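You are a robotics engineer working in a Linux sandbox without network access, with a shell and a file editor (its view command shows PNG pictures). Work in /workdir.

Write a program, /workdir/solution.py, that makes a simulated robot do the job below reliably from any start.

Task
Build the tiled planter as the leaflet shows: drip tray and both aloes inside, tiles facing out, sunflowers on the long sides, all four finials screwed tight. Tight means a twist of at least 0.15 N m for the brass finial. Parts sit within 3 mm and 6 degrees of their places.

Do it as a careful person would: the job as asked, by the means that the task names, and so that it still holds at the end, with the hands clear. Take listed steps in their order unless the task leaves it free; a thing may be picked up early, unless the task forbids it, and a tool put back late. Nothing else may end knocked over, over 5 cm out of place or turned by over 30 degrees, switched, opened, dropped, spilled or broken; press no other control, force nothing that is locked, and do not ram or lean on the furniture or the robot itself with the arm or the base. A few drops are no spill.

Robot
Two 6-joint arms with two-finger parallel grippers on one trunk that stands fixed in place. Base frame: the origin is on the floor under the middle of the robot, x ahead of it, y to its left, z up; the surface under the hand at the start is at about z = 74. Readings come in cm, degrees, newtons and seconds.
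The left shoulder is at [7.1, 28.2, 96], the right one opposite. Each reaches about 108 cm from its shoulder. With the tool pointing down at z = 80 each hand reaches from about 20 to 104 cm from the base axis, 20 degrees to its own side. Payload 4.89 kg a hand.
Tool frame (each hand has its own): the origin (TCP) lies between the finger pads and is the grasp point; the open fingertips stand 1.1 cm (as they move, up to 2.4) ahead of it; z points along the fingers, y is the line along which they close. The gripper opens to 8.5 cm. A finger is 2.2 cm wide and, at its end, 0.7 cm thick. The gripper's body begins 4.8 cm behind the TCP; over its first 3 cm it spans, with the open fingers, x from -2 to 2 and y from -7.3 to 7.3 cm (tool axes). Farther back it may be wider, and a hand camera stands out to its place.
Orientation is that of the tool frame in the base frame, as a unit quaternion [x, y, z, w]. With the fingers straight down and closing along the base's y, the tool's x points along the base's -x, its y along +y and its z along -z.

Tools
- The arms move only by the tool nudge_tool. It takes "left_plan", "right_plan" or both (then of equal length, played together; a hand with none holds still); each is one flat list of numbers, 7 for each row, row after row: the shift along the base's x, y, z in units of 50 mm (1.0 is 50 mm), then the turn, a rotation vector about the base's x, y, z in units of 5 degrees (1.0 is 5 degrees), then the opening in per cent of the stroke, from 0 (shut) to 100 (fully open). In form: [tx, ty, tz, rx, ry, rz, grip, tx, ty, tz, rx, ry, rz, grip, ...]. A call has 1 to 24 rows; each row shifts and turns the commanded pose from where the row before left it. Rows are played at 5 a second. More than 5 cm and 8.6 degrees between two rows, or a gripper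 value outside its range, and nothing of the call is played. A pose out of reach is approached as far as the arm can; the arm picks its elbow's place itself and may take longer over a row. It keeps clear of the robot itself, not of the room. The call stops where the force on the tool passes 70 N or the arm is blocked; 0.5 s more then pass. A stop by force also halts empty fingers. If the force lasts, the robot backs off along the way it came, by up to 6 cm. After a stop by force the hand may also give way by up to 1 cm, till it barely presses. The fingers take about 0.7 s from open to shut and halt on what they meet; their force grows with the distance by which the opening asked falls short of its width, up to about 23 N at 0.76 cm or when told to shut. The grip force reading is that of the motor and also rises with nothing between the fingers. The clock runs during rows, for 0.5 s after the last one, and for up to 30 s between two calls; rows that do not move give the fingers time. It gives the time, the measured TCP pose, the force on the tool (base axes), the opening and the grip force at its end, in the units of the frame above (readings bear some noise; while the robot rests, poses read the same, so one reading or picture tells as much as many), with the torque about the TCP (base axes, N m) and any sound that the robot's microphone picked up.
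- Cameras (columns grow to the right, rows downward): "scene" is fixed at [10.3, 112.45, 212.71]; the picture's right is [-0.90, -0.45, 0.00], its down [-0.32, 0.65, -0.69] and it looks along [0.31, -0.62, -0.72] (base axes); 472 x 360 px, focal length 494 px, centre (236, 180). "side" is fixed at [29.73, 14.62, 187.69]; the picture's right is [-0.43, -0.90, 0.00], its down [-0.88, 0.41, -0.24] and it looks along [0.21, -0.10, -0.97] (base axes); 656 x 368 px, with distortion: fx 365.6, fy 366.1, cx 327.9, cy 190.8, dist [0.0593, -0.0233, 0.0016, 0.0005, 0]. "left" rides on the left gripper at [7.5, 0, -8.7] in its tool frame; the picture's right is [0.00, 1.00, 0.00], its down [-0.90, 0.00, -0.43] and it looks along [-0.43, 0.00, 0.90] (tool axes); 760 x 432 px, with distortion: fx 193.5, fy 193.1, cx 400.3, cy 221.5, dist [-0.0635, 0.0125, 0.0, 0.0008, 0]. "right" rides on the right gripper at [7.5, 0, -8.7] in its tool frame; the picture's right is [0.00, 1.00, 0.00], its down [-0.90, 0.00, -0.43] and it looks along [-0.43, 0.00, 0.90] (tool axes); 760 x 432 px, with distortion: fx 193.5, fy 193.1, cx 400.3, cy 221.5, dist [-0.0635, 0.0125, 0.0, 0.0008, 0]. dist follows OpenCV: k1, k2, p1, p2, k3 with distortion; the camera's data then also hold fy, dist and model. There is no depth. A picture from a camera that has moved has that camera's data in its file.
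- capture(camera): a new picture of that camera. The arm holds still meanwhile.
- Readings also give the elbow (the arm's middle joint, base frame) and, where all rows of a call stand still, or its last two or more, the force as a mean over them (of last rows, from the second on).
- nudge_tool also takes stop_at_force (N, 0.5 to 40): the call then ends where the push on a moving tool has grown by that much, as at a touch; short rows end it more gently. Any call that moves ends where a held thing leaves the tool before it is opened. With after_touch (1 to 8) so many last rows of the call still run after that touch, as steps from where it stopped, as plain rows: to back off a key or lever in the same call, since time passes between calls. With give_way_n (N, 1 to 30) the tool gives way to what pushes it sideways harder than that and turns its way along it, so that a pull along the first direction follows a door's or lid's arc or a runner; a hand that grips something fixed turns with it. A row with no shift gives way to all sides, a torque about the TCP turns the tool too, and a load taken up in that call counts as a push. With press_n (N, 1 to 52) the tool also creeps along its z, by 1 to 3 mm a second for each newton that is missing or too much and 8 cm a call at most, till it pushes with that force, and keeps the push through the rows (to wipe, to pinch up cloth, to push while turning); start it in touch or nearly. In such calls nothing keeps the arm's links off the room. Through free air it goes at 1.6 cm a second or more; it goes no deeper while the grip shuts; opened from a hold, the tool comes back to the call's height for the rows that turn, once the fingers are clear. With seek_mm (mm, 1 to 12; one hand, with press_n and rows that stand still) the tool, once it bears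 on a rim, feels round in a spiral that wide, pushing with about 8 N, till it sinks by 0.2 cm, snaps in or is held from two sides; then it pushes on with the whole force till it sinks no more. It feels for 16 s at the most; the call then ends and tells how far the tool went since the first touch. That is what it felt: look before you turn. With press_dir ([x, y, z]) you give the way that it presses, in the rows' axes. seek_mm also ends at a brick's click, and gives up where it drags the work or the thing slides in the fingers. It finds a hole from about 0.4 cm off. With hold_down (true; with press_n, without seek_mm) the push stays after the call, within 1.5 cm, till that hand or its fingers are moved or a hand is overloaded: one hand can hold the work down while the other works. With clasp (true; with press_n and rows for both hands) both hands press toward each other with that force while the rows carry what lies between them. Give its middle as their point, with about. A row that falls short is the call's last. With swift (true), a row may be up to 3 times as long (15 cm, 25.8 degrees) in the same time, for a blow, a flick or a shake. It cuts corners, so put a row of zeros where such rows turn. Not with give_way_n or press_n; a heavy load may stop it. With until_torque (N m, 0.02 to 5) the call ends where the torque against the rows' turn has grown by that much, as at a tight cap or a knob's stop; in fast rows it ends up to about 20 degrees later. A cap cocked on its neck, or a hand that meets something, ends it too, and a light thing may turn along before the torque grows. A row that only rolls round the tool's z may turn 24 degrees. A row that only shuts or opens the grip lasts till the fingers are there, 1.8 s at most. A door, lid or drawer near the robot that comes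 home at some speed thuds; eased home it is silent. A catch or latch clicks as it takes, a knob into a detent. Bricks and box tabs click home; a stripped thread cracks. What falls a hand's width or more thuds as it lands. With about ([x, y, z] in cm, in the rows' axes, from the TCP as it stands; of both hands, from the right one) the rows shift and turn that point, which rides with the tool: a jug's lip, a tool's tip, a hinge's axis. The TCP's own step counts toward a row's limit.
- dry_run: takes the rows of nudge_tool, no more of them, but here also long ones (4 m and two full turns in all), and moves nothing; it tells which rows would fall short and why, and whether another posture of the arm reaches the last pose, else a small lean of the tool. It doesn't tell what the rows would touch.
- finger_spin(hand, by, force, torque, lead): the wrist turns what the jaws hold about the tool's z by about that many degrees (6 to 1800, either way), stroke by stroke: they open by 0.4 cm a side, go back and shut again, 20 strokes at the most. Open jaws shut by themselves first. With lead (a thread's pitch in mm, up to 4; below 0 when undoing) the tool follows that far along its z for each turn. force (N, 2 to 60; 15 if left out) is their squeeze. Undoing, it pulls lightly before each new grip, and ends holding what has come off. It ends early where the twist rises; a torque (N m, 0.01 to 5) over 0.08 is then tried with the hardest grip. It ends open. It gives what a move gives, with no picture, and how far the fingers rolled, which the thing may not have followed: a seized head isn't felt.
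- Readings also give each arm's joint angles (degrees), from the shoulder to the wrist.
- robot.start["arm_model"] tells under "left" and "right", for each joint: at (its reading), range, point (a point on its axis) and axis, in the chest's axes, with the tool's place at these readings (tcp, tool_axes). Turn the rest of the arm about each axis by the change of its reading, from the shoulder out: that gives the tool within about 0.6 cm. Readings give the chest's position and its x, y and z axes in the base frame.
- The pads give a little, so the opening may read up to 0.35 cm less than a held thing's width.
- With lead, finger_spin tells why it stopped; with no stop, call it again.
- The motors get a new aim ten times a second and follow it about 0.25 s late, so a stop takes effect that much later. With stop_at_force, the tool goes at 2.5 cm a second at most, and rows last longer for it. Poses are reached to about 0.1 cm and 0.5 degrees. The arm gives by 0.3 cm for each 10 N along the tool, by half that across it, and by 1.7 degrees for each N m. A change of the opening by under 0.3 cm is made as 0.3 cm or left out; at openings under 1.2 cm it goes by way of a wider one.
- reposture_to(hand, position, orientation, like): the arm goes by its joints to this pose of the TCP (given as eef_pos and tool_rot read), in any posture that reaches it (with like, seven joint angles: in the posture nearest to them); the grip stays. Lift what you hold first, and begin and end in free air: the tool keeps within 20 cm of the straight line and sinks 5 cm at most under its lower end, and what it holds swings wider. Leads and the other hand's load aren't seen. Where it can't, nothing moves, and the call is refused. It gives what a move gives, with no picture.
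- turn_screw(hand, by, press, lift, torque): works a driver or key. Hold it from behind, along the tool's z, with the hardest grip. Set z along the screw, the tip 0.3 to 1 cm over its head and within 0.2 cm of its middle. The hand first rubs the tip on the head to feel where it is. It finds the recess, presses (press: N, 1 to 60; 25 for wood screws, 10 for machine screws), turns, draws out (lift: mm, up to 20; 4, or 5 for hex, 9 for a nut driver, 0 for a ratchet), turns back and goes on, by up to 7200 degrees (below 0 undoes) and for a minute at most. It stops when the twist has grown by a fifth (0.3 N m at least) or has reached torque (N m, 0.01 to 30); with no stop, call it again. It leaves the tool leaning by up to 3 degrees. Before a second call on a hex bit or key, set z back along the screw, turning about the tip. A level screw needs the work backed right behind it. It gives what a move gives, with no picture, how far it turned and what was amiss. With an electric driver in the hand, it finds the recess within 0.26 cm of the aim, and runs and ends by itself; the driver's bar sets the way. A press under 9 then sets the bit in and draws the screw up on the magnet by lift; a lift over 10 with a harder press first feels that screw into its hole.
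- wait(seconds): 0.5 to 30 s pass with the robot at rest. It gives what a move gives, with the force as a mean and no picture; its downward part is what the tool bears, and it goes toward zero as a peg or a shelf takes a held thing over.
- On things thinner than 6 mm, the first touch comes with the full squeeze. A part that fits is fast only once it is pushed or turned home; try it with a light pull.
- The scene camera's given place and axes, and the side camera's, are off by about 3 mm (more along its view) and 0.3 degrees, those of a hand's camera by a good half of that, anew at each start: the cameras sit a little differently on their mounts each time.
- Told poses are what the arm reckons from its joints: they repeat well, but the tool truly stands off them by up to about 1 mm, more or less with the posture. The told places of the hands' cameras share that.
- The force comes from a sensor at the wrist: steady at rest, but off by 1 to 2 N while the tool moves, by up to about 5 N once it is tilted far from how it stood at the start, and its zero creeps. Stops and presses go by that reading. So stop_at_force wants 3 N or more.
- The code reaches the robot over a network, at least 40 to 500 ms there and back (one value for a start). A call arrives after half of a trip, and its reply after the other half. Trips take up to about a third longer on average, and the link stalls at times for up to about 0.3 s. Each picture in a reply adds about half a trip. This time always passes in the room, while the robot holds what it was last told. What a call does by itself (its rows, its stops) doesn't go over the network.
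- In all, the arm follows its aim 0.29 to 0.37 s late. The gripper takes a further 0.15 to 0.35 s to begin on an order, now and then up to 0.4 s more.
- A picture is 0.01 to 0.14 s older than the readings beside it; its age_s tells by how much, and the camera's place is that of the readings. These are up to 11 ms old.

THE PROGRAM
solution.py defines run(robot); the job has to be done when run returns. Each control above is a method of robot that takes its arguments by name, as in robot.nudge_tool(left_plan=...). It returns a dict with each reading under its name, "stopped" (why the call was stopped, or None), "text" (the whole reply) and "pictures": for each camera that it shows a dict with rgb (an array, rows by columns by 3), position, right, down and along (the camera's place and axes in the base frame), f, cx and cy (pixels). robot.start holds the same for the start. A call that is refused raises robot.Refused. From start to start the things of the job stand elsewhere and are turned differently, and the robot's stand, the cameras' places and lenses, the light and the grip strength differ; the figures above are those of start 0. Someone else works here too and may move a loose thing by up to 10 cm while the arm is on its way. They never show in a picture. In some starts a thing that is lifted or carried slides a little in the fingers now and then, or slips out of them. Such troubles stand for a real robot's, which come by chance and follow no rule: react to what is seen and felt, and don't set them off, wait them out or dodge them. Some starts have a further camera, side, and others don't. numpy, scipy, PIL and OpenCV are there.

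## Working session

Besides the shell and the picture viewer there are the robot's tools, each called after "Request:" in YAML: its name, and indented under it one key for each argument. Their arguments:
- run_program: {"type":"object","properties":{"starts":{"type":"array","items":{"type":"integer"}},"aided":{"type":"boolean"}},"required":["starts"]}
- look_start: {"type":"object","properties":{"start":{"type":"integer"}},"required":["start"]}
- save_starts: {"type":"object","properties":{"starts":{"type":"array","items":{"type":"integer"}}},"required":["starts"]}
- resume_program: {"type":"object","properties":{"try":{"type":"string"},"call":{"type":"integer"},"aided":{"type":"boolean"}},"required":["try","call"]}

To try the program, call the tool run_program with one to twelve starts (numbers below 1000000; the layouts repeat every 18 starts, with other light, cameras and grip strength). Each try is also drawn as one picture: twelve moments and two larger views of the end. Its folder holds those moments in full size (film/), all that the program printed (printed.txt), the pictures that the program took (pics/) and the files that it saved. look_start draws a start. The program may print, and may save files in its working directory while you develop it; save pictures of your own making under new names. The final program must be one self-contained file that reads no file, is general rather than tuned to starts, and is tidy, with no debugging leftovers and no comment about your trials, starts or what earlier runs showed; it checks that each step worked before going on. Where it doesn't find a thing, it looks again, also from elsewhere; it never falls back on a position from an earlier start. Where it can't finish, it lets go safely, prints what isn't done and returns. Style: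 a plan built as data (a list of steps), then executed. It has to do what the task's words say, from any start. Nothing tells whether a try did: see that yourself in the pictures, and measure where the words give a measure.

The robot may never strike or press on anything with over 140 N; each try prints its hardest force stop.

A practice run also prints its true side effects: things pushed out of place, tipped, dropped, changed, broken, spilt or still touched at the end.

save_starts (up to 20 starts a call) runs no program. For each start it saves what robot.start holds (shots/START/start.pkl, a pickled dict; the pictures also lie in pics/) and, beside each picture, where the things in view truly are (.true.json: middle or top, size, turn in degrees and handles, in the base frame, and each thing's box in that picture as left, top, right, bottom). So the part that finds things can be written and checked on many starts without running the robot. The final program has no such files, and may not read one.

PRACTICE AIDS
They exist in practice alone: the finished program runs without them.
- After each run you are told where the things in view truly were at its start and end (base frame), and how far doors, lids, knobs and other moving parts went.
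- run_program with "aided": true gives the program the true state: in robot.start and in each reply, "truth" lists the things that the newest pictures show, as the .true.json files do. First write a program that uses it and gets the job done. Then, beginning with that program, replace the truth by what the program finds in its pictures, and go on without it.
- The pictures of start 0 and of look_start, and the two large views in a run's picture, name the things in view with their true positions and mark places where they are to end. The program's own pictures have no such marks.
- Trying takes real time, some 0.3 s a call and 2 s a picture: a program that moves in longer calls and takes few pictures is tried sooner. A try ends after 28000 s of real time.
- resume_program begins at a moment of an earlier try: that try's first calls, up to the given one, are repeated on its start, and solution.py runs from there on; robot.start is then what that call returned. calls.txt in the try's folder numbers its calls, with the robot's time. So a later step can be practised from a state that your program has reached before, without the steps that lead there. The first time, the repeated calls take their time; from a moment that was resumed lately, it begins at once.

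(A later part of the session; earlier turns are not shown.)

```bash
cd /workdir; ls runs/022_start67 | grep -v look | head -50; ls runs/022_start67/pics | tail -5; grep "  base " runs/022_start67/log.txt | cut -c1-170 | awk 'NR%8==0'; echo; for r in runs/020_start* runs/022_start*; do echo "$r: $(grep -E 'insert frame|misfit frame' $r/log.txt | sed -E 's/^\[[^]]*\] +//; s/ F \[.*//; s/score.*//' | head -6| tr '\n' '|' | cut -c1-330)"; done
```

```text
calls.txt
film
film.png
log.txt
pics
printed.txt
solution.py
step01.pkl
step02.pkl
step03.pkl
step04.pkl
step05.pkl
step06.pkl
step07.pkl
step08.pkl
step09.pkl
step10.pkl
step11.pkl
step12.pkl
step13.pkl
step14.pkl
step15.pkl
step16.pkl
step17.pkl
step18.pkl
step19.pkl
step20.pkl
step21.pkl
top.pkl
630_right.png
632_right.json
632_right.png
634_right.json
634_right.png
[41 c29 p12]    base 0.16 0.20 [ 50.3 -55.5  80.2]
[445 c137 p31]   base [67.63, -5.06, 74.0][0.0, 0.0, 146.9] moved [0.03, 0.04, 0.0][0.0, 0.0, -0.1] score 0.71 support 795 TRUTH d[-0.17, -0.06, 0.05] yaw -0 tilt 0/0
[513 c179 p40]   base [67.64, -4.95, 74.0][0.0, 0.0, 146.9] moved [0.04, -0.04, 0.0][0.0, 0.0, -0.1] score 0.68 support 389 TRUTH d[-0.16, 0.05, 0.05] yaw -0 tilt 0/0
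[564 c209 p48]   base [67.66, -5.05, 74.0][0.0, 0.0, 147.0] moved [-0.04, 0.02, 0.0][0.0, 0.0, 0.1] score 0.71 support 810 TRUTH d[-0.14, -0.05, 0.05] yaw -0 tilt 0/0
[619 c242 p57]   base [67.66, -5.02, 74.0][0.0, 0.0, 147.0] moved [-0.0, -0.09, 0.0][0.0, 0.0, -0.0] score 0.65 support 679 TRUTH d[-0.14, -0.02, 0.05] yaw 0 tilt 0/0
[726 c300 p67]   base [67.71, -5.04, 74.0][0.0, 0.0, 147.1] moved [0.01, -0.02, 0.0][0.0, 0.0, 0.1] score 0.69 support 830 TRUTH d[-0.09, -0.04, 0.05] yaw 0 tilt 0/0
[903 c370 p79]   base [67.65, -4.88, 74.0][0.0, 0.0, 147.1] moved [0.02, -0.04, 0.0][0.0, 0.0, 0.1] score 0.56 support 568 TRUTH d[-0.15, 0.12, 0.05] yaw 0 tilt 0/0
[1048 c449 p95]   base [67.6, -5.1, 74.0][0.0, 0.0, 146.9] moved [0.01, -0.0, 0.0][0.0, 0.0, -0.0] score 0.63 support 1551 TRUTH d[-0.2, -0.1, 0.05] yaw -0 tilt 0/0
[1132 c490 p105]   base [67.68, -5.02, 74.0][0.0, 0.0, 147.0] moved [-0.02, -0.01, 0.0][0.0, 0.0, 0.1] score 0.68 support 1231 TRUTH d[-0.12, -0.02, 0.05] yaw -0 tilt 0/0
[1257 c553 p119]   base [67.7, -4.91, 74.0][0.0, 0.0, 147.4] moved [-0.03, -0.1, 0.0][0.0, 0.0, 0.3] score 0.57 support 486 TRUTH d[-0.1, 0.09, 0.05] yaw 0 tilt 0/0

runs/020_start55: insert frame left 2.24 lateral [0.05 0.02]|insert frame left -0.01 lateral [0.16 0.  ]|misfit frame [-0.02, 0.08, 0.13][0.3, 0.2, 0.1] |
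runs/020_start56: insert frame left 2.26 lateral [ 0.01 -0.01]|insert frame left 1.13 lateral [0.07 0.15]|insert frame left -0.06 lateral [0.1  0.27]|misfit frame [-0.09, 0.0, 0.08][0.2, -0.0, -0.5] |
runs/020_start57: insert frame left 2.24 lateral [ 0.06 -0.03]|insert frame left 0.06 lateral [0.07 0.11]|misfit frame [0.01, -0.04, 0.12][-0.2, 0.0, 0.4] |
runs/020_start58: insert frame left 0.07 lateral [-0.1  -0.03]|misfit frame [-0.02, -0.0, 0.13][0.0, -0.0, -0.1] |
runs/020_start59: insert frame left 1.16 lateral [-0.02  0.04]|insert frame left -0.02 lateral [-0.04  0.02]|misfit frame [0.04, 0.06, 0.15][0.0, -0.2, 0.3] |
runs/020_start60: insert frame left 1.15 lateral [0.02 0.03]|insert frame left -0.06 lateral [0.06 0.11]|misfit frame [-0.02, 0.09, 0.14][0.2, 0.1, -0.3] |
runs/020_start61: insert frame left 1.89 lateral [ 0.02 -0.  ]|insert frame left -0.05 lateral [ 0.16 -0.22]|misfit frame [-0.06, -0.03, 0.17][0.2, -0.0, 0.1] |
runs/020_start62: insert frame left 0.89 lateral [ 0.   -0.09]|insert frame left 0.00 lateral [ 0.04 -0.13]|misfit frame [0.03, -0.01, 0.17][0.2, 0.1, 0.1] |
runs/020_start63: insert frame left 1.10 lateral [0.02 0.02]|insert frame left -0.07 lateral [ 0.13 -0.14]|misfit frame [-0.04, -0.07, 0.12][0.2, 0.0, -0.4] |
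runs/020_start64: insert frame left 2.29 lateral [-0.01 -0.07]|insert frame left -0.04 lateral [-0.01  0.1 ]|misfit frame [-0.04, -0.1, 0.13][-0.1, -0.0, -0.2] |
runs/020_start65: insert frame left -0.04 lateral [0.02 0.  ]|misfit frame [0.01, 0.14, 0.12][0.2, 0.0, 0.2] |
runs/020_start66: insert frame left -0.04 lateral [ 0.07 -0.  ]|misfit frame [0.02, 0.1, 0.12][0.0, 0.0, 0.0] |
runs/022_start67: insert frame left 2.27 lateral [ 0.01 -0.03]|insert frame left 0.54 lateral [0.23 0.07]|misfit frame [-0.02, 0.01, 0.79][-0.3, 3.5, -0.6] |misfit frame [-0.01, -0.01, 0.78][-0.1, 3.4, -0.3] |misfit frame [-0.01, 0.02, 0.8][-0.0, 3.4, -0.5] |misfit frame [-0.0, 0.01, 0.79][-0.1, 3.5, -0.5] |
runs/022_start68: insert frame left 0.23 lateral [0.02 0.01]|misfit frame [0.09, 0.02, 0.13][0.3, -0.0, 0.1] |
runs/022_start69: insert frame left 2.26 lateral [0.06 0.04]|insert frame left 1.04 lateral [ 0.16 -0.15]|insert frame left -0.15 lateral [ 0.13 -0.24]|misfit frame [-0.06, -0.01, 0.07][0.3, 0.4, 0.2] |
runs/022_start70: insert frame left 2.21 lateral [ 0.03 -0.04]|insert frame left 1.16 lateral [ 0.02 -0.05]|insert frame left -0.06 lateral [-0.   -0.18]|misfit frame [0.03, -0.02, 0.09][-0.3, -0.1, 0.4] |
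runs/022_start71: insert frame left 2.12 lateral [0.01 0.08]|insert frame left 0.56 lateral [-0.15  0.15]|misfit frame [-0.03, -0.05, 0.17][0.3, -0.2, -0.2] |
runs/022_start72: insert frame left -0.04 lateral [0.   0.05]|misfit frame [0.11, -0.08, 0.16][0.4, -0.1, 0.2] |
runs/022_start73: insert frame left -0.01 lateral [ 0.04 -0.01]|misfit frame [-0.06, 0.02, 0.14][0.2, 0.1, -0.2] |
runs/022_start74: insert frame left 2.25 lateral [0.05 0.02]|insert frame left -0.14 lateral [0.04 0.22]|misfit frame [-0.0, 0.05, 0.11][0.2, -0.0, -0.0] |
runs/022_start75: insert frame left 2.26 lateral [0.04 0.02]|insert frame left 1.13 lateral [-0.02  0.12]|insert frame left -0.09 lateral [-0.06  0.24]|misfit frame [0.03, -0.01, 0.08][-0.0, -0.0, 0.6] |
runs/022_start76: insert frame left 2.27 lateral [0.01 0.01]|insert frame left 0.50 lateral [ 0.15 -0.02]|misfit frame [-0.03, 0.08, 0.76][0.3, -3.6, 0.2] |misfit frame [-0.04, 0.04, 0.72][0.0, -3.7, 0.2] |misfit frame [-0.02, 0.01, 0.74][-0.1, -3.6, 0.3] |misfit frame [-0.0, -0.01, 0.74][-0.2, -3.6, 0.1] |
runs/022_start77: insert frame left 1.74 lateral [0.09 0.  ]|insert frame left -0.18 lateral [0.26 0.07]|misfit frame [0.04, -0.04, 0.13][0.2, -0.1, 0.0] |
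runs/022_start78: insert frame left -0.03 lateral [0.02 0.04]|misfit frame [0.01, 0.12, 0.15][0.4, 0.1, -0.2] |
```

```bash
cd /workdir; cat src/20_parts.py src/40_arm.py
```

```text
# ---------------------------------------------------------------------------------------------
# The gripper, in the tool's axes
# ---------------------------------------------------------------------------------------------

STROKE = 8.53
PAD_HALF_WIDTH = 1.1
SIDES = (-1, 1)


def finger_joint(opening):
    """The y and z of the joint that carries a finger."""
    y = 5.02 - (STROKE - opening) / 2
    return y, np.sqrt(5.75 ** 2 - (y - 1.32) ** 2) - 7.75


def fingertip(opening):
    return finger_joint(opening)[1] + 4.45


@functools.lru_cache(maxsize=100)
def gripper(opening):
    (y, z), tip, gap = finger_joint(opening), fingertip(opening), opening / 2
    outer = 6.0 + 1.4 * (opening / STROKE) ** 0.6
    knuckle = [(y - 0.6, z + 0.5), (y + 0.6, z + 0.9), (y + 2.5, z - 0.2), (outer, -6.5),
               (outer, -9.4), (0.7, -9.4), (0.7, -7.75)]
    solids = [box(span(2), span(3.5), (-9.5, -4.8), False)]
    for side in SIDES:
        solids += [box(span(PAD_HALF_WIDTH), band(side, gap, gap + 0.7), (tip - 3.75, tip), False),
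                   box(span(1.2), band(side, gap + 0.6, gap + 1.3), (z, tip - 0.6), False),
                   Solid([(x, side * v, w) for x in span(2) for v, w in knuckle], False)]
    return Shape(solids)


HOUSING = Shape([turned([(3.9, -9.4), (4.6, -14), (4.6, -28)], sides=12, drawn=False),
                 box((3.0, 9.7), span(1.4), (-11.6, -8.1), False),
                 box((-5.7, -3.0), span(2), (-12.4, -8.1), False)])


# ---------------------------------------------------------------------------------------------
# The parts: origin in the middle of the foot, z up
# ---------------------------------------------------------------------------------------------

TABLE = 74.0
ROD_X, ROD_Y = 9.15, 4.573
PLATE_TOP, SILL_TOP, MIDDLE_ROD_TOP, ROD_TOP = 1.83, 2.32, 10.74, 12.3
TRAY_FLOOR, TRAY_HEIGHT = 0.37, 1.62
POST_HEIGHT, TILE_HEIGHT, FRAME_HEIGHT = 8.2, 7.6, 1.1
TILE_HALF_WIDTH, TILE_HALF_DEPTH = 3.77, 0.34
RACK_FLOOR = 0.8
LEAFLET_HALF_WIDTH = 21.1
SLOTS = (-10, -6, -2, 2, 6, 10)
RODS = [(i * ROD_X, j * ROD_Y) for i in (-1, 0, 1) for j in SIDES]
CORNER_RODS = [(x, y) for x, y in RODS if x]

# A way to rest on the table. `cue` is what gives the part away from above at these `heights`;
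# turns by `period` look alike, and the fit is started from `starts` turns within it.
Stance = namedtuple("Stance", "pose cue heights period starts", defaults=(1,))

# The tool's pose in the part's axes. A `rough` grasp serves to carry the part, not to build it in.
Grasp = namedtuple("Grasp", "pose width cost rough")

# `turns` are the poses that map the part onto itself.
Kind = namedtuple("Kind", "name shape stances turns grasps", defaults=((np.eye(4),), ()))


def pinches(point, closing, width, depths, cost=0.0, rough=False):
    """Grasps from above at a point; `depths` gives for each lean its distance ahead of the TCP."""
    grasps = []
    for lean, depth in depths.items():
        for side in SIDES:
            for tilt in {lean, -lean}:
                pose = np.eye(4)
                along = apply(turn(*closing * tilt), -UP)
                pose[:3, :3] = np.c_[np.cross(side * closing, along), side * closing, along]
                pose[:3, 3] = point - depth * along
                grasps.append(Grasp(pose, width, cost, rough))
    return grasps


def biting(bite, width, leans):
    """Depths at which the lowest corner of the pads comes `bite` below the grasped point."""
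    return {lean: fingertip(width) - (bite - PAD_HALF_WIDTH * np.sin(np.radians(lean)))
            / np.cos(np.radians(lean)) for lean in leans}


def spun(count):
    return [turn(z=360 * k / count) for k in range(count)]


def base_kind():
    solids = [box(span(11.44), span(6.88), (0.55, 1.02)),
              box(span(10.67), span(6.1), (PLATE_TOP - 0.3, PLATE_TOP)),
              box(span(10.4), span(5.8), (0.0, PLATE_TOP - 0.3), False)]
    sill = PLATE_TOP, SILL_TOP
    for j in SIDES:
        solids += [box(span(3.25, i * ROD_X / 2), span(0.93, j * ROD_Y), sill) for i in SIDES]
        solids += [box(span(0.93, j * ROD_X), span(3.25), sill)]
    solids += [turned([(0.26, PLATE_TOP), (0.26, ROD_TOP if x else MIDDLE_ROD_TOP)], x, y, 12)
               for x, y in RODS]
    grasps = [grasp for j in SIDES for grasp in pinches(
        (0, j * ROD_Y, 9.0), Y, 0.52, dict.fromkeys((0, 12, 24), 0.5))]
    return Kind("base", Shape(solids), [Stance(np.eye(4), "edges", (0.9, 1.8, 2.2), 180)],
                grasps=grasps)


def tray_kind():
    solids = [box(span(7.9), band(k, 2.98, 3.21), (0, TRAY_HEIGHT)) for k in SIDES]
    solids += [box(band(k, 7.67, 7.9), span(2.98), (0, TRAY_HEIGHT)) for k in SIDES]
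    solids += [box(span(0.16, k * x), span(2.98), (0.15, 1.4)) for k in SIDES for x in (2.03, 7.14)]
    solids += [box(span(0.18), span(1.46), (0.15, 3.4)),
               box(span(7.67), span(2.98), (0, TRAY_FLOOR), False)]
    return Kind("tray", Shape(solids), [Stance(np.eye(4), "zinc", (0.3,), 180)], spun(2),
                pinches((0, 0, 2.4), X, 0.41, biting(1.1, 0.41, (0, 12, 24))))


def aloe_kind():
    shape = Shape([turned([(2.0, 0), (2.58, 5.45)]), turned([(2.8, 5.45), (2.8, 6.65)]),
                   turned([(2.15, 6.65), (2.15, 9.8), (1.2, 11.7), (0.4, 12.85)], 0, 0, 12, False)],
                  [(ring(2.28, 6.65), UP)])
    lying = shift(-3.5, 0, 2.0) @ turn(y=82.5)
    return Kind("aloe", shape, [Stance(np.eye(4), "plant", (1.0, 3.5, 6.0), 0),
                                Stance(lying, "plant", (2.6,), 360)], spun(24),
                pinches((0, 0, 5.9), X, 5.6, {31: 1.4, 38: 1.4, 48: 1.2}))


def post_kind():
    tall = 0, POST_HEIGHT
    solids = [box(span(0.72), span(0.72), tall)]
    solids += [box(band(i, 0.44, 1.18), band(j, 0.44, 1.18), tall) for i in SIDES for j in SIDES]
    shape = Shape(solids, [(ring(0.467, POST_HEIGHT, sides=4), UP)])
    flip = about((0, 0, POST_HEIGHT / 2), turn(x=180))
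    lying = shift(-POST_HEIGHT / 2, 0, 1.18) @ turn(y=90)
    grasps = pinches((0, 0, 7.0), X, 2.4, biting(1.0, 2.4, (0, 12, 24, 34)))
    grasps += pinches((0, 0, 6.0), X, 2.4, {45: 2.1}, cost=2)
    grasps += pinches((0, 0, POST_HEIGHT / 2), X, 2.4, {90: 1.5}, cost=2)
    return Kind("post", shape, [Stance(np.eye(4), "walnut", (1.5, 4.0, 6.5), 90, 3),
                                Stance(lying, "walnut", (1.5,), 180)],
                spun(4) + [flip @ pose for pose in spun(4)], grasps)


# Pinches at a post's top that turn it square; those off its middle keep clear of the tiles.
SQUARING = [grasp for y in (-1.7, 0, 1.7) for grasp in pinches(
    (0, y, POST_HEIGHT), X, 2.4, biting(0.9, 2.4, (0, 12, 24)), cost=4 * abs(y))]


def tile_kind():
    """The painted face looks along -y."""
    shape = Shape([box(span(TILE_HALF_WIDTH), span(TILE_HALF_DEPTH), (0, TILE_HEIGHT))])
    lying = shift(0, -TILE_HEIGHT / 2, TILE_HALF_DEPTH) @ turn(x=-90)
    width = 2 * TILE_HALF_WIDTH
    grasps = pinches((0, 0, 6.35), X, width, dict.fromkeys((0, 12, 24), fingertip(width)))
    grasps += pinches((0, 0, 6.0), X, width, {45: 2.35}, cost=3, rough=True)
    grasps += pinches((0, 0, 7.2), Y, 0.68, biting(0.85, 0.68, (0, 10, 20)), cost=1, rough=True)
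    return Kind("tile", shape, [Stance(shift(z=RACK_FLOOR), "cream", (8.3,), 180),
                                Stance(lying, "edges", (0.6,), 90)],
                [about((0, 0, TILE_HEIGHT / 2), turn(y=90 * k)) for k in range(4)], grasps)


def frame_kind():
    tall = 0, FRAME_HEIGHT
    solids = [box(span(10.54), band(k, 3.3, 5.83), tall) for k in SIDES]
    solids += [box(xs, span(3.3), tall) for xs in (span(1.1), (8.03, 10.24), (-10.24, -8.03))]
    shape = Shape(solids, [(ring(0.32, FRAME_HEIGHT, x, y, 12), UP) for x, y in RODS])
    grasps = pinches((0, 0, 0.6), X, 2.2, biting(0.4, 2.2, (0, 12, 22)))
    for y in (-1.7, 1.7):
        grasps += pinches((0, y, 0.6), X, 2.2, biting(0.4, 2.2, (17, 23, 28)), cost=1)
    return Kind("frame", shape, [Stance(np.eye(4), "edges", (1.0,), 180)], spun(2), grasps)


COLLAR = 1.05


def finial_kind():
    shape = Shape([turned([(0.98, 0), (0.98, 0.22)], sides=16),
                   turned([(0.7, 0.22), (0.7, 0.56)], sides=8, drawn=False),
                   turned([(1.24, 0.56), (1.24, 1.55)], sides=16),
                   turned([(1.1, 1.55), (0.97, 2.3), (0.48, 2.95), (0.08, 3.13)], sides=16)])
    lying = shift(-1.4, 0, 1.225) @ turn(y=90)
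    tipped = turn(y=110) @ shift(z=-1.4)
    tipped = raised(tipped, -apply(tipped, shape.corners)[:, 2].min())
    grasps = pinches((0, 0, COLLAR), X, 2.48, {0: 1.55, 35: 2.08, 45: 2.08, 55: 2.08})
    grasps += pinches((0, 0, COLLAR), X, 2.48, {70: 1.8, 90: 1.5, 110: 1.8}, cost=1)
    stances = [Stance(lying, "brass", (1.2,), 360, 10), Stance(np.eye(4), "brass", (1.2,), 0),
               Stance(tipped, "brass", (1.2,), 360, 10)]
    return Kind("finial", shape, stances, spun(12), grasps)


def rack_kind():
    solids = [box(span(12), span(3.46), (0, RACK_FLOOR))]
    solids += [box(span(0.295, x + k * 0.725), span(3.46), (RACK_FLOOR, 2.6))
               for x in SLOTS for k in SIDES]
    return Kind("rack", Shape(solids), [Stance(np.eye(4), "edges", (0.7, 2.5), 180)])


def leaflet_kind():
    page = np.array([(0, -1, 0), (0, 1, 0), (14.8, 1, 26.4), (14.8, -1, 26.4)])
    page[:, 1] *= LEAFLET_HALF_WIDTH
    wedge = Solid(np.vstack([page, page * (1, 1, 0)]), drawn=False)
    return Kind("leaflet", Shape([wedge], [(page, unit([-26.4, 0, 14.8]))]), [])


BASE, TRAY, ALOE, POST = base_kind(), tray_kind(), aloe_kind(), post_kind()
TILE, FRAME, FINIAL = tile_kind(), frame_kind(), finial_kind()
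RACK, LEAFLET = rack_kind(), leaflet_kind()

# The parts and their numbers, the most conspicuous first.
INVENTORY = [(BASE, 1), (TRAY, 1), (ALOE, 2), (TILE, 6), (POST, 6), (FRAME, 1), (FINIAL, 4)]


class Thing(Body):
    """A thing of some kind. Once it is built in, `seat` is the place in the base that it fills."""

    def __init__(self, kind, pose):
        super().__init__(kind.shape, pose)
        self.kind = kind
        self.motif = None
        self.seat = None
        self.lost, self.misplaced = False, False
        self.failures, self.last_hold = [], None

    @property
    def name(self):
        return f"{self.motif} {self.kind.name}" if self.motif else self.kind.name


# ---------------------------------------------------------------------------------------------
# The arms
# ---------------------------------------------------------------------------------------------

# The lengths of an arm's links, and the limits of its reach and of its wrist's roll.
UPPER_ARM, FOREARM, WRIST_OFFSET, WRIST, HAND = 42.5, 39.2, 13.33, 10.0, 24.2
MAX_STRETCH, MAX_ROLL = 80.7, 168.0
LINK_RADIUS = 6.0
DOWN = turn(y=180)
ROW_SHIFT, ROW_TURN, ROWS_PER_CALL = 3.5, 8.0, 24

# The forces, in N, at which a gentle and a firm move stop.
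TOUCH, PUSH = 3.5, 8.0


class Setback(Exception):
    """A step has gone wrong in a way that a new attempt may mend."""


TROUBLES = Setback, ArithmeticError, LookupError, ValueError


def pointing(x, y, z, yaw=0.0):
    """A tool pose with the fingers down. At a yaw of 0 the camera is on the robot's side."""
    return placed(x, y, z, yaw) @ DOWN


def lean_of(poses):
    return angle_between(poses[..., :3, 2], -UP)


def yaw_and_tilt(pose):
    """Splits a tool's attitude into a turn about the vertical and one about the tool's x and y."""
    below = -pose[2, :3]
    tilt = unit(np.cross(below, UP)) * angle_between(below, UP)
    return yaw_of(pose @ turn(*-tilt) @ DOWN), tilt


class Posture:
    """How an arm stands, elbow up, for each of some tool poses."""

    def __init__(self, shoulder, poses):
        poses = np.reshape(poses, (-1, 4, 4))
        along = poses[:, :3, 2]
        wrist = poses[:, :3, 3] - HAND * along - shoulder
        aside = np.arcsin(np.minimum(WRIST_OFFSET / np.hypot(*wrist.T[:2]), 1))
        heading = np.arctan2(wrist[:, 1], wrist[:, 0]) + np.sign(shoulder[1]) * aside
        self.ahead = np.c_[np.cos(heading), np.sin(heading), 0 * heading]
        axis = unit(np.cross(along, np.cross(UP, self.ahead)))
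        pivot = wrist - WRIST * axis
        far, high = np.sum(pivot * self.ahead, 1), pivot[:, 2]
        self.stretch = np.hypot(far, high)
        bend = (UPPER_ARM ** 2 + self.stretch ** 2 - FOREARM ** 2) / (2 * UPPER_ARM * self.stretch)
        rise = np.arctan2(high, far) + np.arccos(np.clip(bend, -1, 1))
        elbow = UPPER_ARM * (np.cos(rise)[:, None] * self.ahead + np.sin(rise)[:, None] * UP)
        cuff = far[:, None] * self.ahead + high[:, None] * UP
        self.roll = np.degrees(np.arctan2(np.sum(np.cross(axis, poses[:, :3, 0]) * along, 1),
                                          -np.sum(axis * poses[:, :3, 0], 1)))
        joints = wrist - 3 * along, wrist, pivot + 5 * axis, pivot, cuff, elbow
        self.links = shoulder + np.concatenate(
            [np.linspace(a, b, 4, axis=1) for a, b in zip(joints, joints[1:])], axis=1)
        self.possible = ((self.stretch < MAX_STRETCH) & (abs(self.roll) < MAX_ROLL)
                         & (pivot[:, 0] > 18))


class Link:
    """The line to the robot, with its latest readings."""

    def __init__(self, robot):
        self.robot, self.readings = robot, robot.start

    def call(self, control, **arguments):
        try:
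            reply = getattr(self.robot, control)(**arguments)
        except self.robot.Refused as refusal:
            raise Setback(f"the robot refused a call ({refusal})") from None
        _STATE["calls"] += 1  # dev
        _STATE["truth"] = reply.get("truth") or _STATE.get("truth")  # dev
        self.readings = {**self.readings, **reply}
        return reply


class Arm:
    """One arm. `aim` is the pose last commanded, and `mount` corrects its camera's told pose."""

    def __init__(self, link, name):
        self.link, self.name = link, name
        start = link.readings
        self.shoulder = np.add(start["chest position"], start["arm_model"][name]["point"][0])
        self.side = np.sign(self.shoulder[1])
        self.aim, self.grip = self.pose, self.opening
        self.home = pointing(46, 40 * self.side + 3, 108)
        self.mount = np.eye(4)
        self.load, self.grasp = None, None

    def reading(self, name):
        return np.array(self.link.readings[f"{self.name}_{name}"])

    @property
    def pose(self):
        pose = shift(*self.reading("eef_pos"))
        pose[:3, :3] = Rotation.from_quat(self.reading("tool_rot")).as_matrix()
        return pose

    @property
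    def opening(self):
        return float(np.clip(self.reading("opening"), 0, STROKE))

    @property
    def fingers(self):
        return Body(gripper(round(self.opening, 1)), self.pose)

    def posture(self, poses):
        return Posture(self.shoulder, poses)

    def slack(self, points):
        """How much farther out than the points the hand could stand with its fingers down."""
        way = points - self.shoulder
        far = np.sqrt(np.maximum(MAX_STRETCH ** 2 - (way[..., 2] + HAND) ** 2, 0))
        return np.hypot(far + WRIST, WRIST_OFFSET) - np.linalg.norm(way[..., :2], axis=-1)

    def path(self, start, goal, step=ROW_SHIFT):
        """Poses from start to goal. The tilt changes evenly, so a load isn't tipped on the way."""
        (yaw, tilt), (end_yaw, end_tilt) = yaw_and_tilt(start), yaw_and_tilt(goal)
        roll = np.diff(self.posture([start, goal]).roll)[0]
        swing = roll + wrap(end_yaw - yaw - roll)
        way = goal[:3, 3] - start[:3, 3]
        turning = np.hypot(swing, np.linalg.norm(end_tilt - tilt))
        count = 1 + int(max(np.linalg.norm(way) / step, turning / (0.85 * ROW_TURN)))
        return np.array([placed(*start[:3, 3] + share * way, yaw + share * swing) @ DOWN
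                         @ turn(*tilt + share * (end_tilt - tilt))
                         for share in np.linspace(0, 1, count + 1)])

    def command(self, control, **arguments):
        """Runs a control, and returns why it was stopped, if it was."""
        stopped = self.link.call(control, **arguments)["stopped"]
        error = inverse(self.aim) @ self.pose
        error = np.r_[error[:3, 3], rotation_vector(error)]
        close = np.linalg.norm(error[:3]) < 0.25 and np.linalg.norm(error[3:]) < 0.8
        plain = control == "nudge_tool" and "press_n" not in arguments
        self.aim = nudged(self.aim, 0.35 * error) if close and plain and not stopped else self.pose
        if control == "finger_spin":
            self.grip = self.opening
        note(f"    {self.name} {control[:5]} {[k[:5] for k in arguments if 'plan' not in k]} t{self.link.readings['time']} {show(self.pose)} o{self.opening} F{self.reading('ft_force').tolist()} M{self.reading('moment').tolist()} {(stopped or '').split(';')[0][:110]} {[x for x in self.link.readings['text'].split(chr(10)) if not x.startswith(('left_', 'right_', 'chest', 'time', 'stop', 'left j', 'right j'))] or ''} {_dev_truth(self.load) if self.load else ''}", 3)  # dev
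        return stopped

    def play(self, poses, **options):
        """Runs through poses and rests for a row; returns why it was stopped, if it was."""
        goal, poses = poses[-1], [*poses, poses[-1]]
        while poses:
            rows = []
            while poses and len(rows) < 7 * ROWS_PER_CALL:
                way = poses[0][:3, 3] - self.aim[:3, 3]
                twist = rotation_vector(poses[0] @ inverse(self.aim))
                excess = max(np.linalg.norm(way) / (1.3 * ROW_SHIFT),
                             np.linalg.norm(twist) / ROW_TURN)
                if excess > 1:
                    way, twist = way / np.ceil(excess), twist / np.ceil(excess)
                else:
                    poses.pop(0)
                rows += [*way / 5, *twist / 5, 100 * self.grip / STROKE]
                place = self.aim[:3, 3] + way
                self.aim = turn(*twist) @ self.aim
                self.aim[:3, 3] = place
            stopped = self.command("nudge_tool", **{f"{self.name}_plan": list(map(float, rows))},
                                   **options)
            if stopped:
                return stopped
        off, turned_by = distances(goal, self.pose)
        return "it fell short of its aim" if off > 0.6 or turned_by > 2.5 else None

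    def glide(self, goal, step=ROW_SHIFT, **options):
        return self.play(self.path(self.aim, goal, step)[1:], **options)

    def settle(self, goal):
        """Goes to a pose close by, and takes up what is left of the way."""
        for _ in range(3):
            error = inverse(goal) @ self.pose
            if np.hypot(*error[:2, 3]) < 0.045 and np.linalg.norm(rotation_vector(error)) < 0.25:
                return
            if self.glide(goal, 0.5, stop_at_force=TOUCH):
                raise Setback(f"the {self.name} hand met something")

    def lower(self, goal, careful, force):
        """Goes down till it touches, slowly over the last `careful` cm; returns the height left."""
        slow = raised(goal, min(careful, max(self.aim[2, 3] - goal[2, 3], 0)))
        self.play([*self.path(self.aim, slow, 0.5)[1:], *self.path(slow, goal, 0.15)[1:]],
                  stop_at_force=force)
        return self.pose[2, 3] - goal[2, 3]

    def set_grip(self, opening):
        self.grip = min(opening, STROKE)
        self.play([self.aim])

    def picture(self):
        _STATE["pics"] += 1  # dev
        return self.link.call("capture", camera=self.name)["pictures"][self.name]
```

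```bash
cd /workdir; awk '/== 25/{p=1} p' runs/022_start78/log.txt | cut -c1-250 | grep -v "right nudge \[\]\|left nudge \[\]" | head -90
```

```text
[2800 c639 p130] == 25 screw on finial 4 of 4 t1918.8 cpu 94 mem 165
[2806 c639 p130] take finial [48.5, -4.44, 75.22][-7.2, 89.8, 7.2] right lean 0 cost 10.0 to [49.88, -3.39, 75.22][-65.6, 71.5, 65.6]
[2818 c642 p131]   refit finial [48.56, -4.45, 75.22][-6.7, 89.8, 6.7] moved [0.0, -0.02, 0.06][0.7, 0.0, -0.0] score 0.65 [] 
[2819 c643 p131]     right nudge ['stop_'] t1936.0 [49.61, -4.32, 79.79][-13.5, 179.4, 0.4] o4.25 F[-0.6, -0.5, 1.5] M[0.06, -0.11, 0.03]   
[2819 c644 p131]     right nudge ['stop_'] t1937.3 [49.61, -4.32, 79.8][-13.5, 179.4, 0.4] o4.25 F[-0.8, -0.2, 1.5] M[0.02, -0.15, 0.04]   
[2820 c645 p131]     right nudge ['stop_'] t1938.6 [49.62, -4.31, 79.8][13.5, -179.1, 0.2] o4.25 F[-1.1, -0.2, 1.1] M[0.02, -0.2, 0.04]   
[2822 c646 p131]     right nudge ['stop_'] t1941.5 [49.58, -4.32, 76.73][13.5, -179.1, 0.2] o4.25 F[-0.1, -0.3, 1.4] M[0.05, -0.03, 0.01]   
[2824 c647 p131]   grasp opening 2.52 of 2.48 err [0.02, -0.02, -0.04][-0.1, 0.1, -0.1] F [ 0.2 -0.9  2.4]
[2833 c650 p131]     right nudge ['stop_'] t1952.5 [50.02, -2.36, 76.75][121.4, -132.7, 0.2] o2.52 F[-1.6, -0.8, 1.4] M[0.09, -0.24, 0.04] stopped in row 15 (right hand): the force on the tool changed by as much as was asked  
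[2835 c651 p131] take finial [49.88, -3.39, 75.22][-65.6, 71.5, 65.6] left lean 55 cost 8.0 to [50.0, 0.0, 74.0][0.0, 0.0, 85.1]
[2844 c655 p132]   refit finial [49.72, -3.17, 75.22][-64.4, 72.3, 64.4] moved [0.0, 0.18, 0.21][1.7, 0.0, -0.0] score 0.60 [] 
[2846 c655 p132]   refit finial [49.74, -3.17, 75.22][-64.7, 72.1, 64.7] moved [0.0, 0.15, 0.22][1.3, 0.0, -0.0] score 0.61 [0.61, 0.56, 0.54] 
[2846 c655 p132] take finial [49.74, -3.17, 75.22][-64.7, 72.1, 64.7] left lean 55 cost 8.0 to [50.0, 0.0, 74.0][0.0, 0.0, 85.1]
[2850 c657 p133]   refit finial [49.74, -3.15, 75.22][-64.9, 72.0, 64.9] moved [0.0, 0.0, 0.02][-0.2, 0.0, 0.0] score 0.65 [] 
[2851 c658 p133]     left nudge ['stop_'] t1972.0 [50.1, -0.47, 79.42][88.3, -98.3, 46.0] o4.25 F[-1.8, 0.2, 1.2] M[0.14, -0.11, 0.16]   
[2851 c659 p133]     left nudge ['stop_'] t1973.3 [50.05, -0.4, 79.45][88.3, -98.3, 46.0] o4.25 F[-2.2, -0.1, 1.4] M[0.19, -0.13, 0.22]   
[2854 c660 p133]     left nudge ['stop_'] t1976.3 [50.08, -0.42, 76.4][88.3, -98.3, 46.0] o4.25 F[-2.3, 0.2, 1.7] M[0.21, -0.15, 0.24]   
[2855 c661 p133]   grasp opening 2.48 of 2.48 err [-0.01, -0.04, 0.01][-0.1, -0.0, 0.1] F [-2.6  0.   1.7]
[2860 c663 p133] SETBACK screw on finial 4 of 4: the finial slipped out of the fingers 
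[2875 c670 p136]    finial 0.68 0.87 [49.7 11.7 75.2]
[2875 c670 p136]    finial 0.60 0.89 [49.7 11.7 75.1]
[2875 c670 p136]    finial 0.48 0.93 [49.6 11.8 75.6]
[2875 c670 p136] found finial at [48.11, 11.99, 75.22][7.9, 89.7, -7.9] 
[2881 c670 p136] take finial [48.11, 11.99, 75.22][7.9, 89.7, -7.9] right lean 0 cost 10.2 to [49.88, 8.61, 75.22][-65.6, 71.5, 65.6]
[2893 c673 p137]   refit finial [48.16, 11.92, 75.22][8.2, 89.7, -8.2] moved [0.0, -0.07, 0.06][0.4, 0.0, -0.0] score 0.65 [] 
[2894 c674 p137]     right nudge ['stop_'] t2019.4 [49.15, 11.58, 79.86][-16.5, -179.1, 0.2] o4.16 F[-0.5, -0.4, 0.9] M[0.05, -0.09, 0.04]   
[2895 c675 p137]     right nudge ['stop_'] t2020.7 [49.24, 11.67, 79.87][-16.5, -179.1, 0.2] o4.16 F[-0.9, -0.6, 1.3] M[0.08, -0.15, 0.04]   
[2896 c676 p137]     right nudge ['stop_'] t2022.0 [49.2, 11.75, 79.85][-16.5, -179.1, 0.2] o4.16 F[-0.3, -0.8, 1.0] M[0.09, -0.06, 0.04]   
[2898 c677 p137]     right nudge ['stop_'] t2025.2 [49.21, 11.77, 76.75][-16.5, -179.1, 0.2] o4.16 F[-0.3, 0.1, 1.4] M[-0.02, -0.07, 0.03]   
[2899 c678 p137]   grasp opening 2.39 of 2.48 err [-0.0, 0.05, -0.04][0.1, 0.1, 0.1] F [-0.8  0.2  2. ]
[2909 c681 p137]     right nudge ['stop_'] t2036.6 [49.9, 9.63, 76.76][121.8, -132.4, -0.2] o2.39 F[-0.3, -0.6, 1.0] M[0.06, -0.1, 0.03] stopped in row 15 (right hand): the force on the tool changed by as much as was asked  
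[2911 c682 p137] take finial [49.88, 8.61, 75.22][-65.6, 71.5, 65.6] left lean 45 cost 9.6 to [50.0, 10.0, 74.0][0.0, 0.0, 85.1]
[2921 c686 p138]   refit finial [49.74, 8.78, 75.22][-65.6, 71.6, 65.6] moved [0.0, 0.16, 0.16][0.1, 0.0, -0.0] score 0.66 [] 
[2921 c686 p138] take finial [49.74, 8.78, 75.22][-65.6, 71.6, 65.6] left lean 45 cost 9.6 to [50.0, 10.0, 74.0][0.0, 0.0, 85.1]
[2924 c688 p139]   refit finial [49.72, 8.75, 75.22][-65.0, 71.9, 65.0] moved [0.0, 0.02, -0.03][0.7, 0.0, -0.0] score 0.68 [] 
[2925 c689 p139]     left nudge ['stop_'] t2054.6 [49.96, 11.31, 79.56][95.3, -104.9, 39.4] o4.16 F[-2.6, -0.1, 1.9] M[0.22, -0.24, 0.23]   
[2927 c690 p139]     left nudge ['stop_'] t2057.5 [49.99, 11.29, 76.73][95.3, -104.9, 39.4] o4.16 F[-2.4, -0.1, 1.3] M[0.14, -0.21, 0.21]   
[2928 c691 p139]   grasp opening 2.39 of 2.48 err [0.0, -0.0, -0.06][0.2, -0.0, -0.2] F [-2.9  0.   1.5]
[2934 c693 p139] SETBACK screw on finial 4 of 4: the finial slipped out of the fingers 
[2950 c700 p142]    finial 0.66 0.63 [56.6  8.2 75.2]
[2950 c700 p142]    finial 0.56 0.68 [56.6  8.2 75.1]
[2950 c700 p142]    finial 0.53 0.71 [56.6  7.8 75.6]
[2950 c700 p142] found finial at [56.15, 6.67, 75.22][-56.8, 76.4, 56.8] 
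[2950 c700 p142] SETBACK screw on finial 4 of 4: there is no way to bring the finial to its place 
[2968 c707 p145]    finial 0.64 0.55 [56.5  8.2 75.2]
[2968 c707 p145]    finial 0.54 0.59 [56.5  8.2 75.1]
[2968 c707 p145]    finial 0.51 0.63 [56.4  7.8 75.6]
[2968 c707 p145] found finial at [56.07, 6.69, 75.22][-56.1, 76.7, 56.1] 
[2968 c707 p145] SETBACK screw on finial 4 of 4: there is no way to bring the finial to its place 
[2989 c714 p148]    finial 0.63 0.55 [56.6  8.2 75.2]
[2989 c714 p148]    finial 0.53 0.63 [56.5  7.8 75.6]
[2989 c714 p148]    finial 0.52 0.58 [56.6  8.2 75.1]
[2989 c714 p148] found finial at [56.1, 6.68, 75.22][-56.4, 76.6, 56.4] 
[2989 c714 p148] SETBACK screw on finial 4 of 4: there is no way to bring the finial to its place 
[3007 c721 p151]    finial 0.66 0.58 [56.6  8.2 75.2]
[3007 c721 p151]    finial 0.54 0.67 [56.4  7.7 75.6]
[3007 c721 p151]    finial 0.54 0.62 [56.6  8.2 75.1]
[3007 c721 p151] found finial at [56.08, 6.69, 75.22][-56.0, 76.8, 56.0] 
[3007 c721 p151] SETBACK screw on finial 4 of 4: there is no way to bring the finial to its place 
[3024 c728 p154]    finial 0.64 0.55 [56.6  8.2 75.2]
[3024 c728 p154]    finial 0.53 0.60 [56.6  8.2 75.1]
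[3024 c728 p154]    finial 0.50 0.65 [56.5  8.  75.6]
[3024 c728 p154] found finial at [56.09, 6.68, 75.22][-55.8, 76.9, 55.8] 
[3024 c728 p154] SETBACK screw on finial 4 of 4: there is no way to bring the finial to its place 
[3042 c735 p157]    finial 0.61 0.55 [56.6  8.2 75.2]
[3042 c735 p157]    finial 0.52 0.59 [56.6  8.2 75.1]
[3042 c735 p157]    finial 0.47 0.64 [56.4  7.9 75.6]
[3042 c735 p157] found finial at [56.11, 6.7, 75.22][-56.7, 76.4, 56.7] 
[3042 c735 p157] SETBACK screw on finial 4 of 4: there is no way to bring the finial to its place 
[3059 c742 p160]    finial 0.62 0.56 [56.6  8.2 75.2]
[3059 c742 p160]    finial 0.52 0.65 [56.4  7.8 75.6]
[3059 c742 p160]    finial 0.54 0.60 [56.6  8.2 75.1]
[3059 c742 p160] found finial at [56.07, 6.71, 75.22][-55.2, 77.2, 55.2] 
[3059 c742 p160] SETBACK screw on finial 4 of 4: there is no way to bring the finial to its place 
[3075 c749 p163]    finial 0.65 0.54 [56.6  8.2 75.2]
[3075 c749 p163]    finial 0.51 0.62 [56.4  7.8 75.6]
[3075 c749 p163]    finial 0.53 0.58 [56.5  8.2 75.1]
[3075 c749 p163] found finial at [56.07, 6.71, 75.22][-55.8, 76.9, 55.8] 
[3075 c749 p163] SETBACK screw on finial 4 of 4: there is no way to bring the finial to its place 
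```

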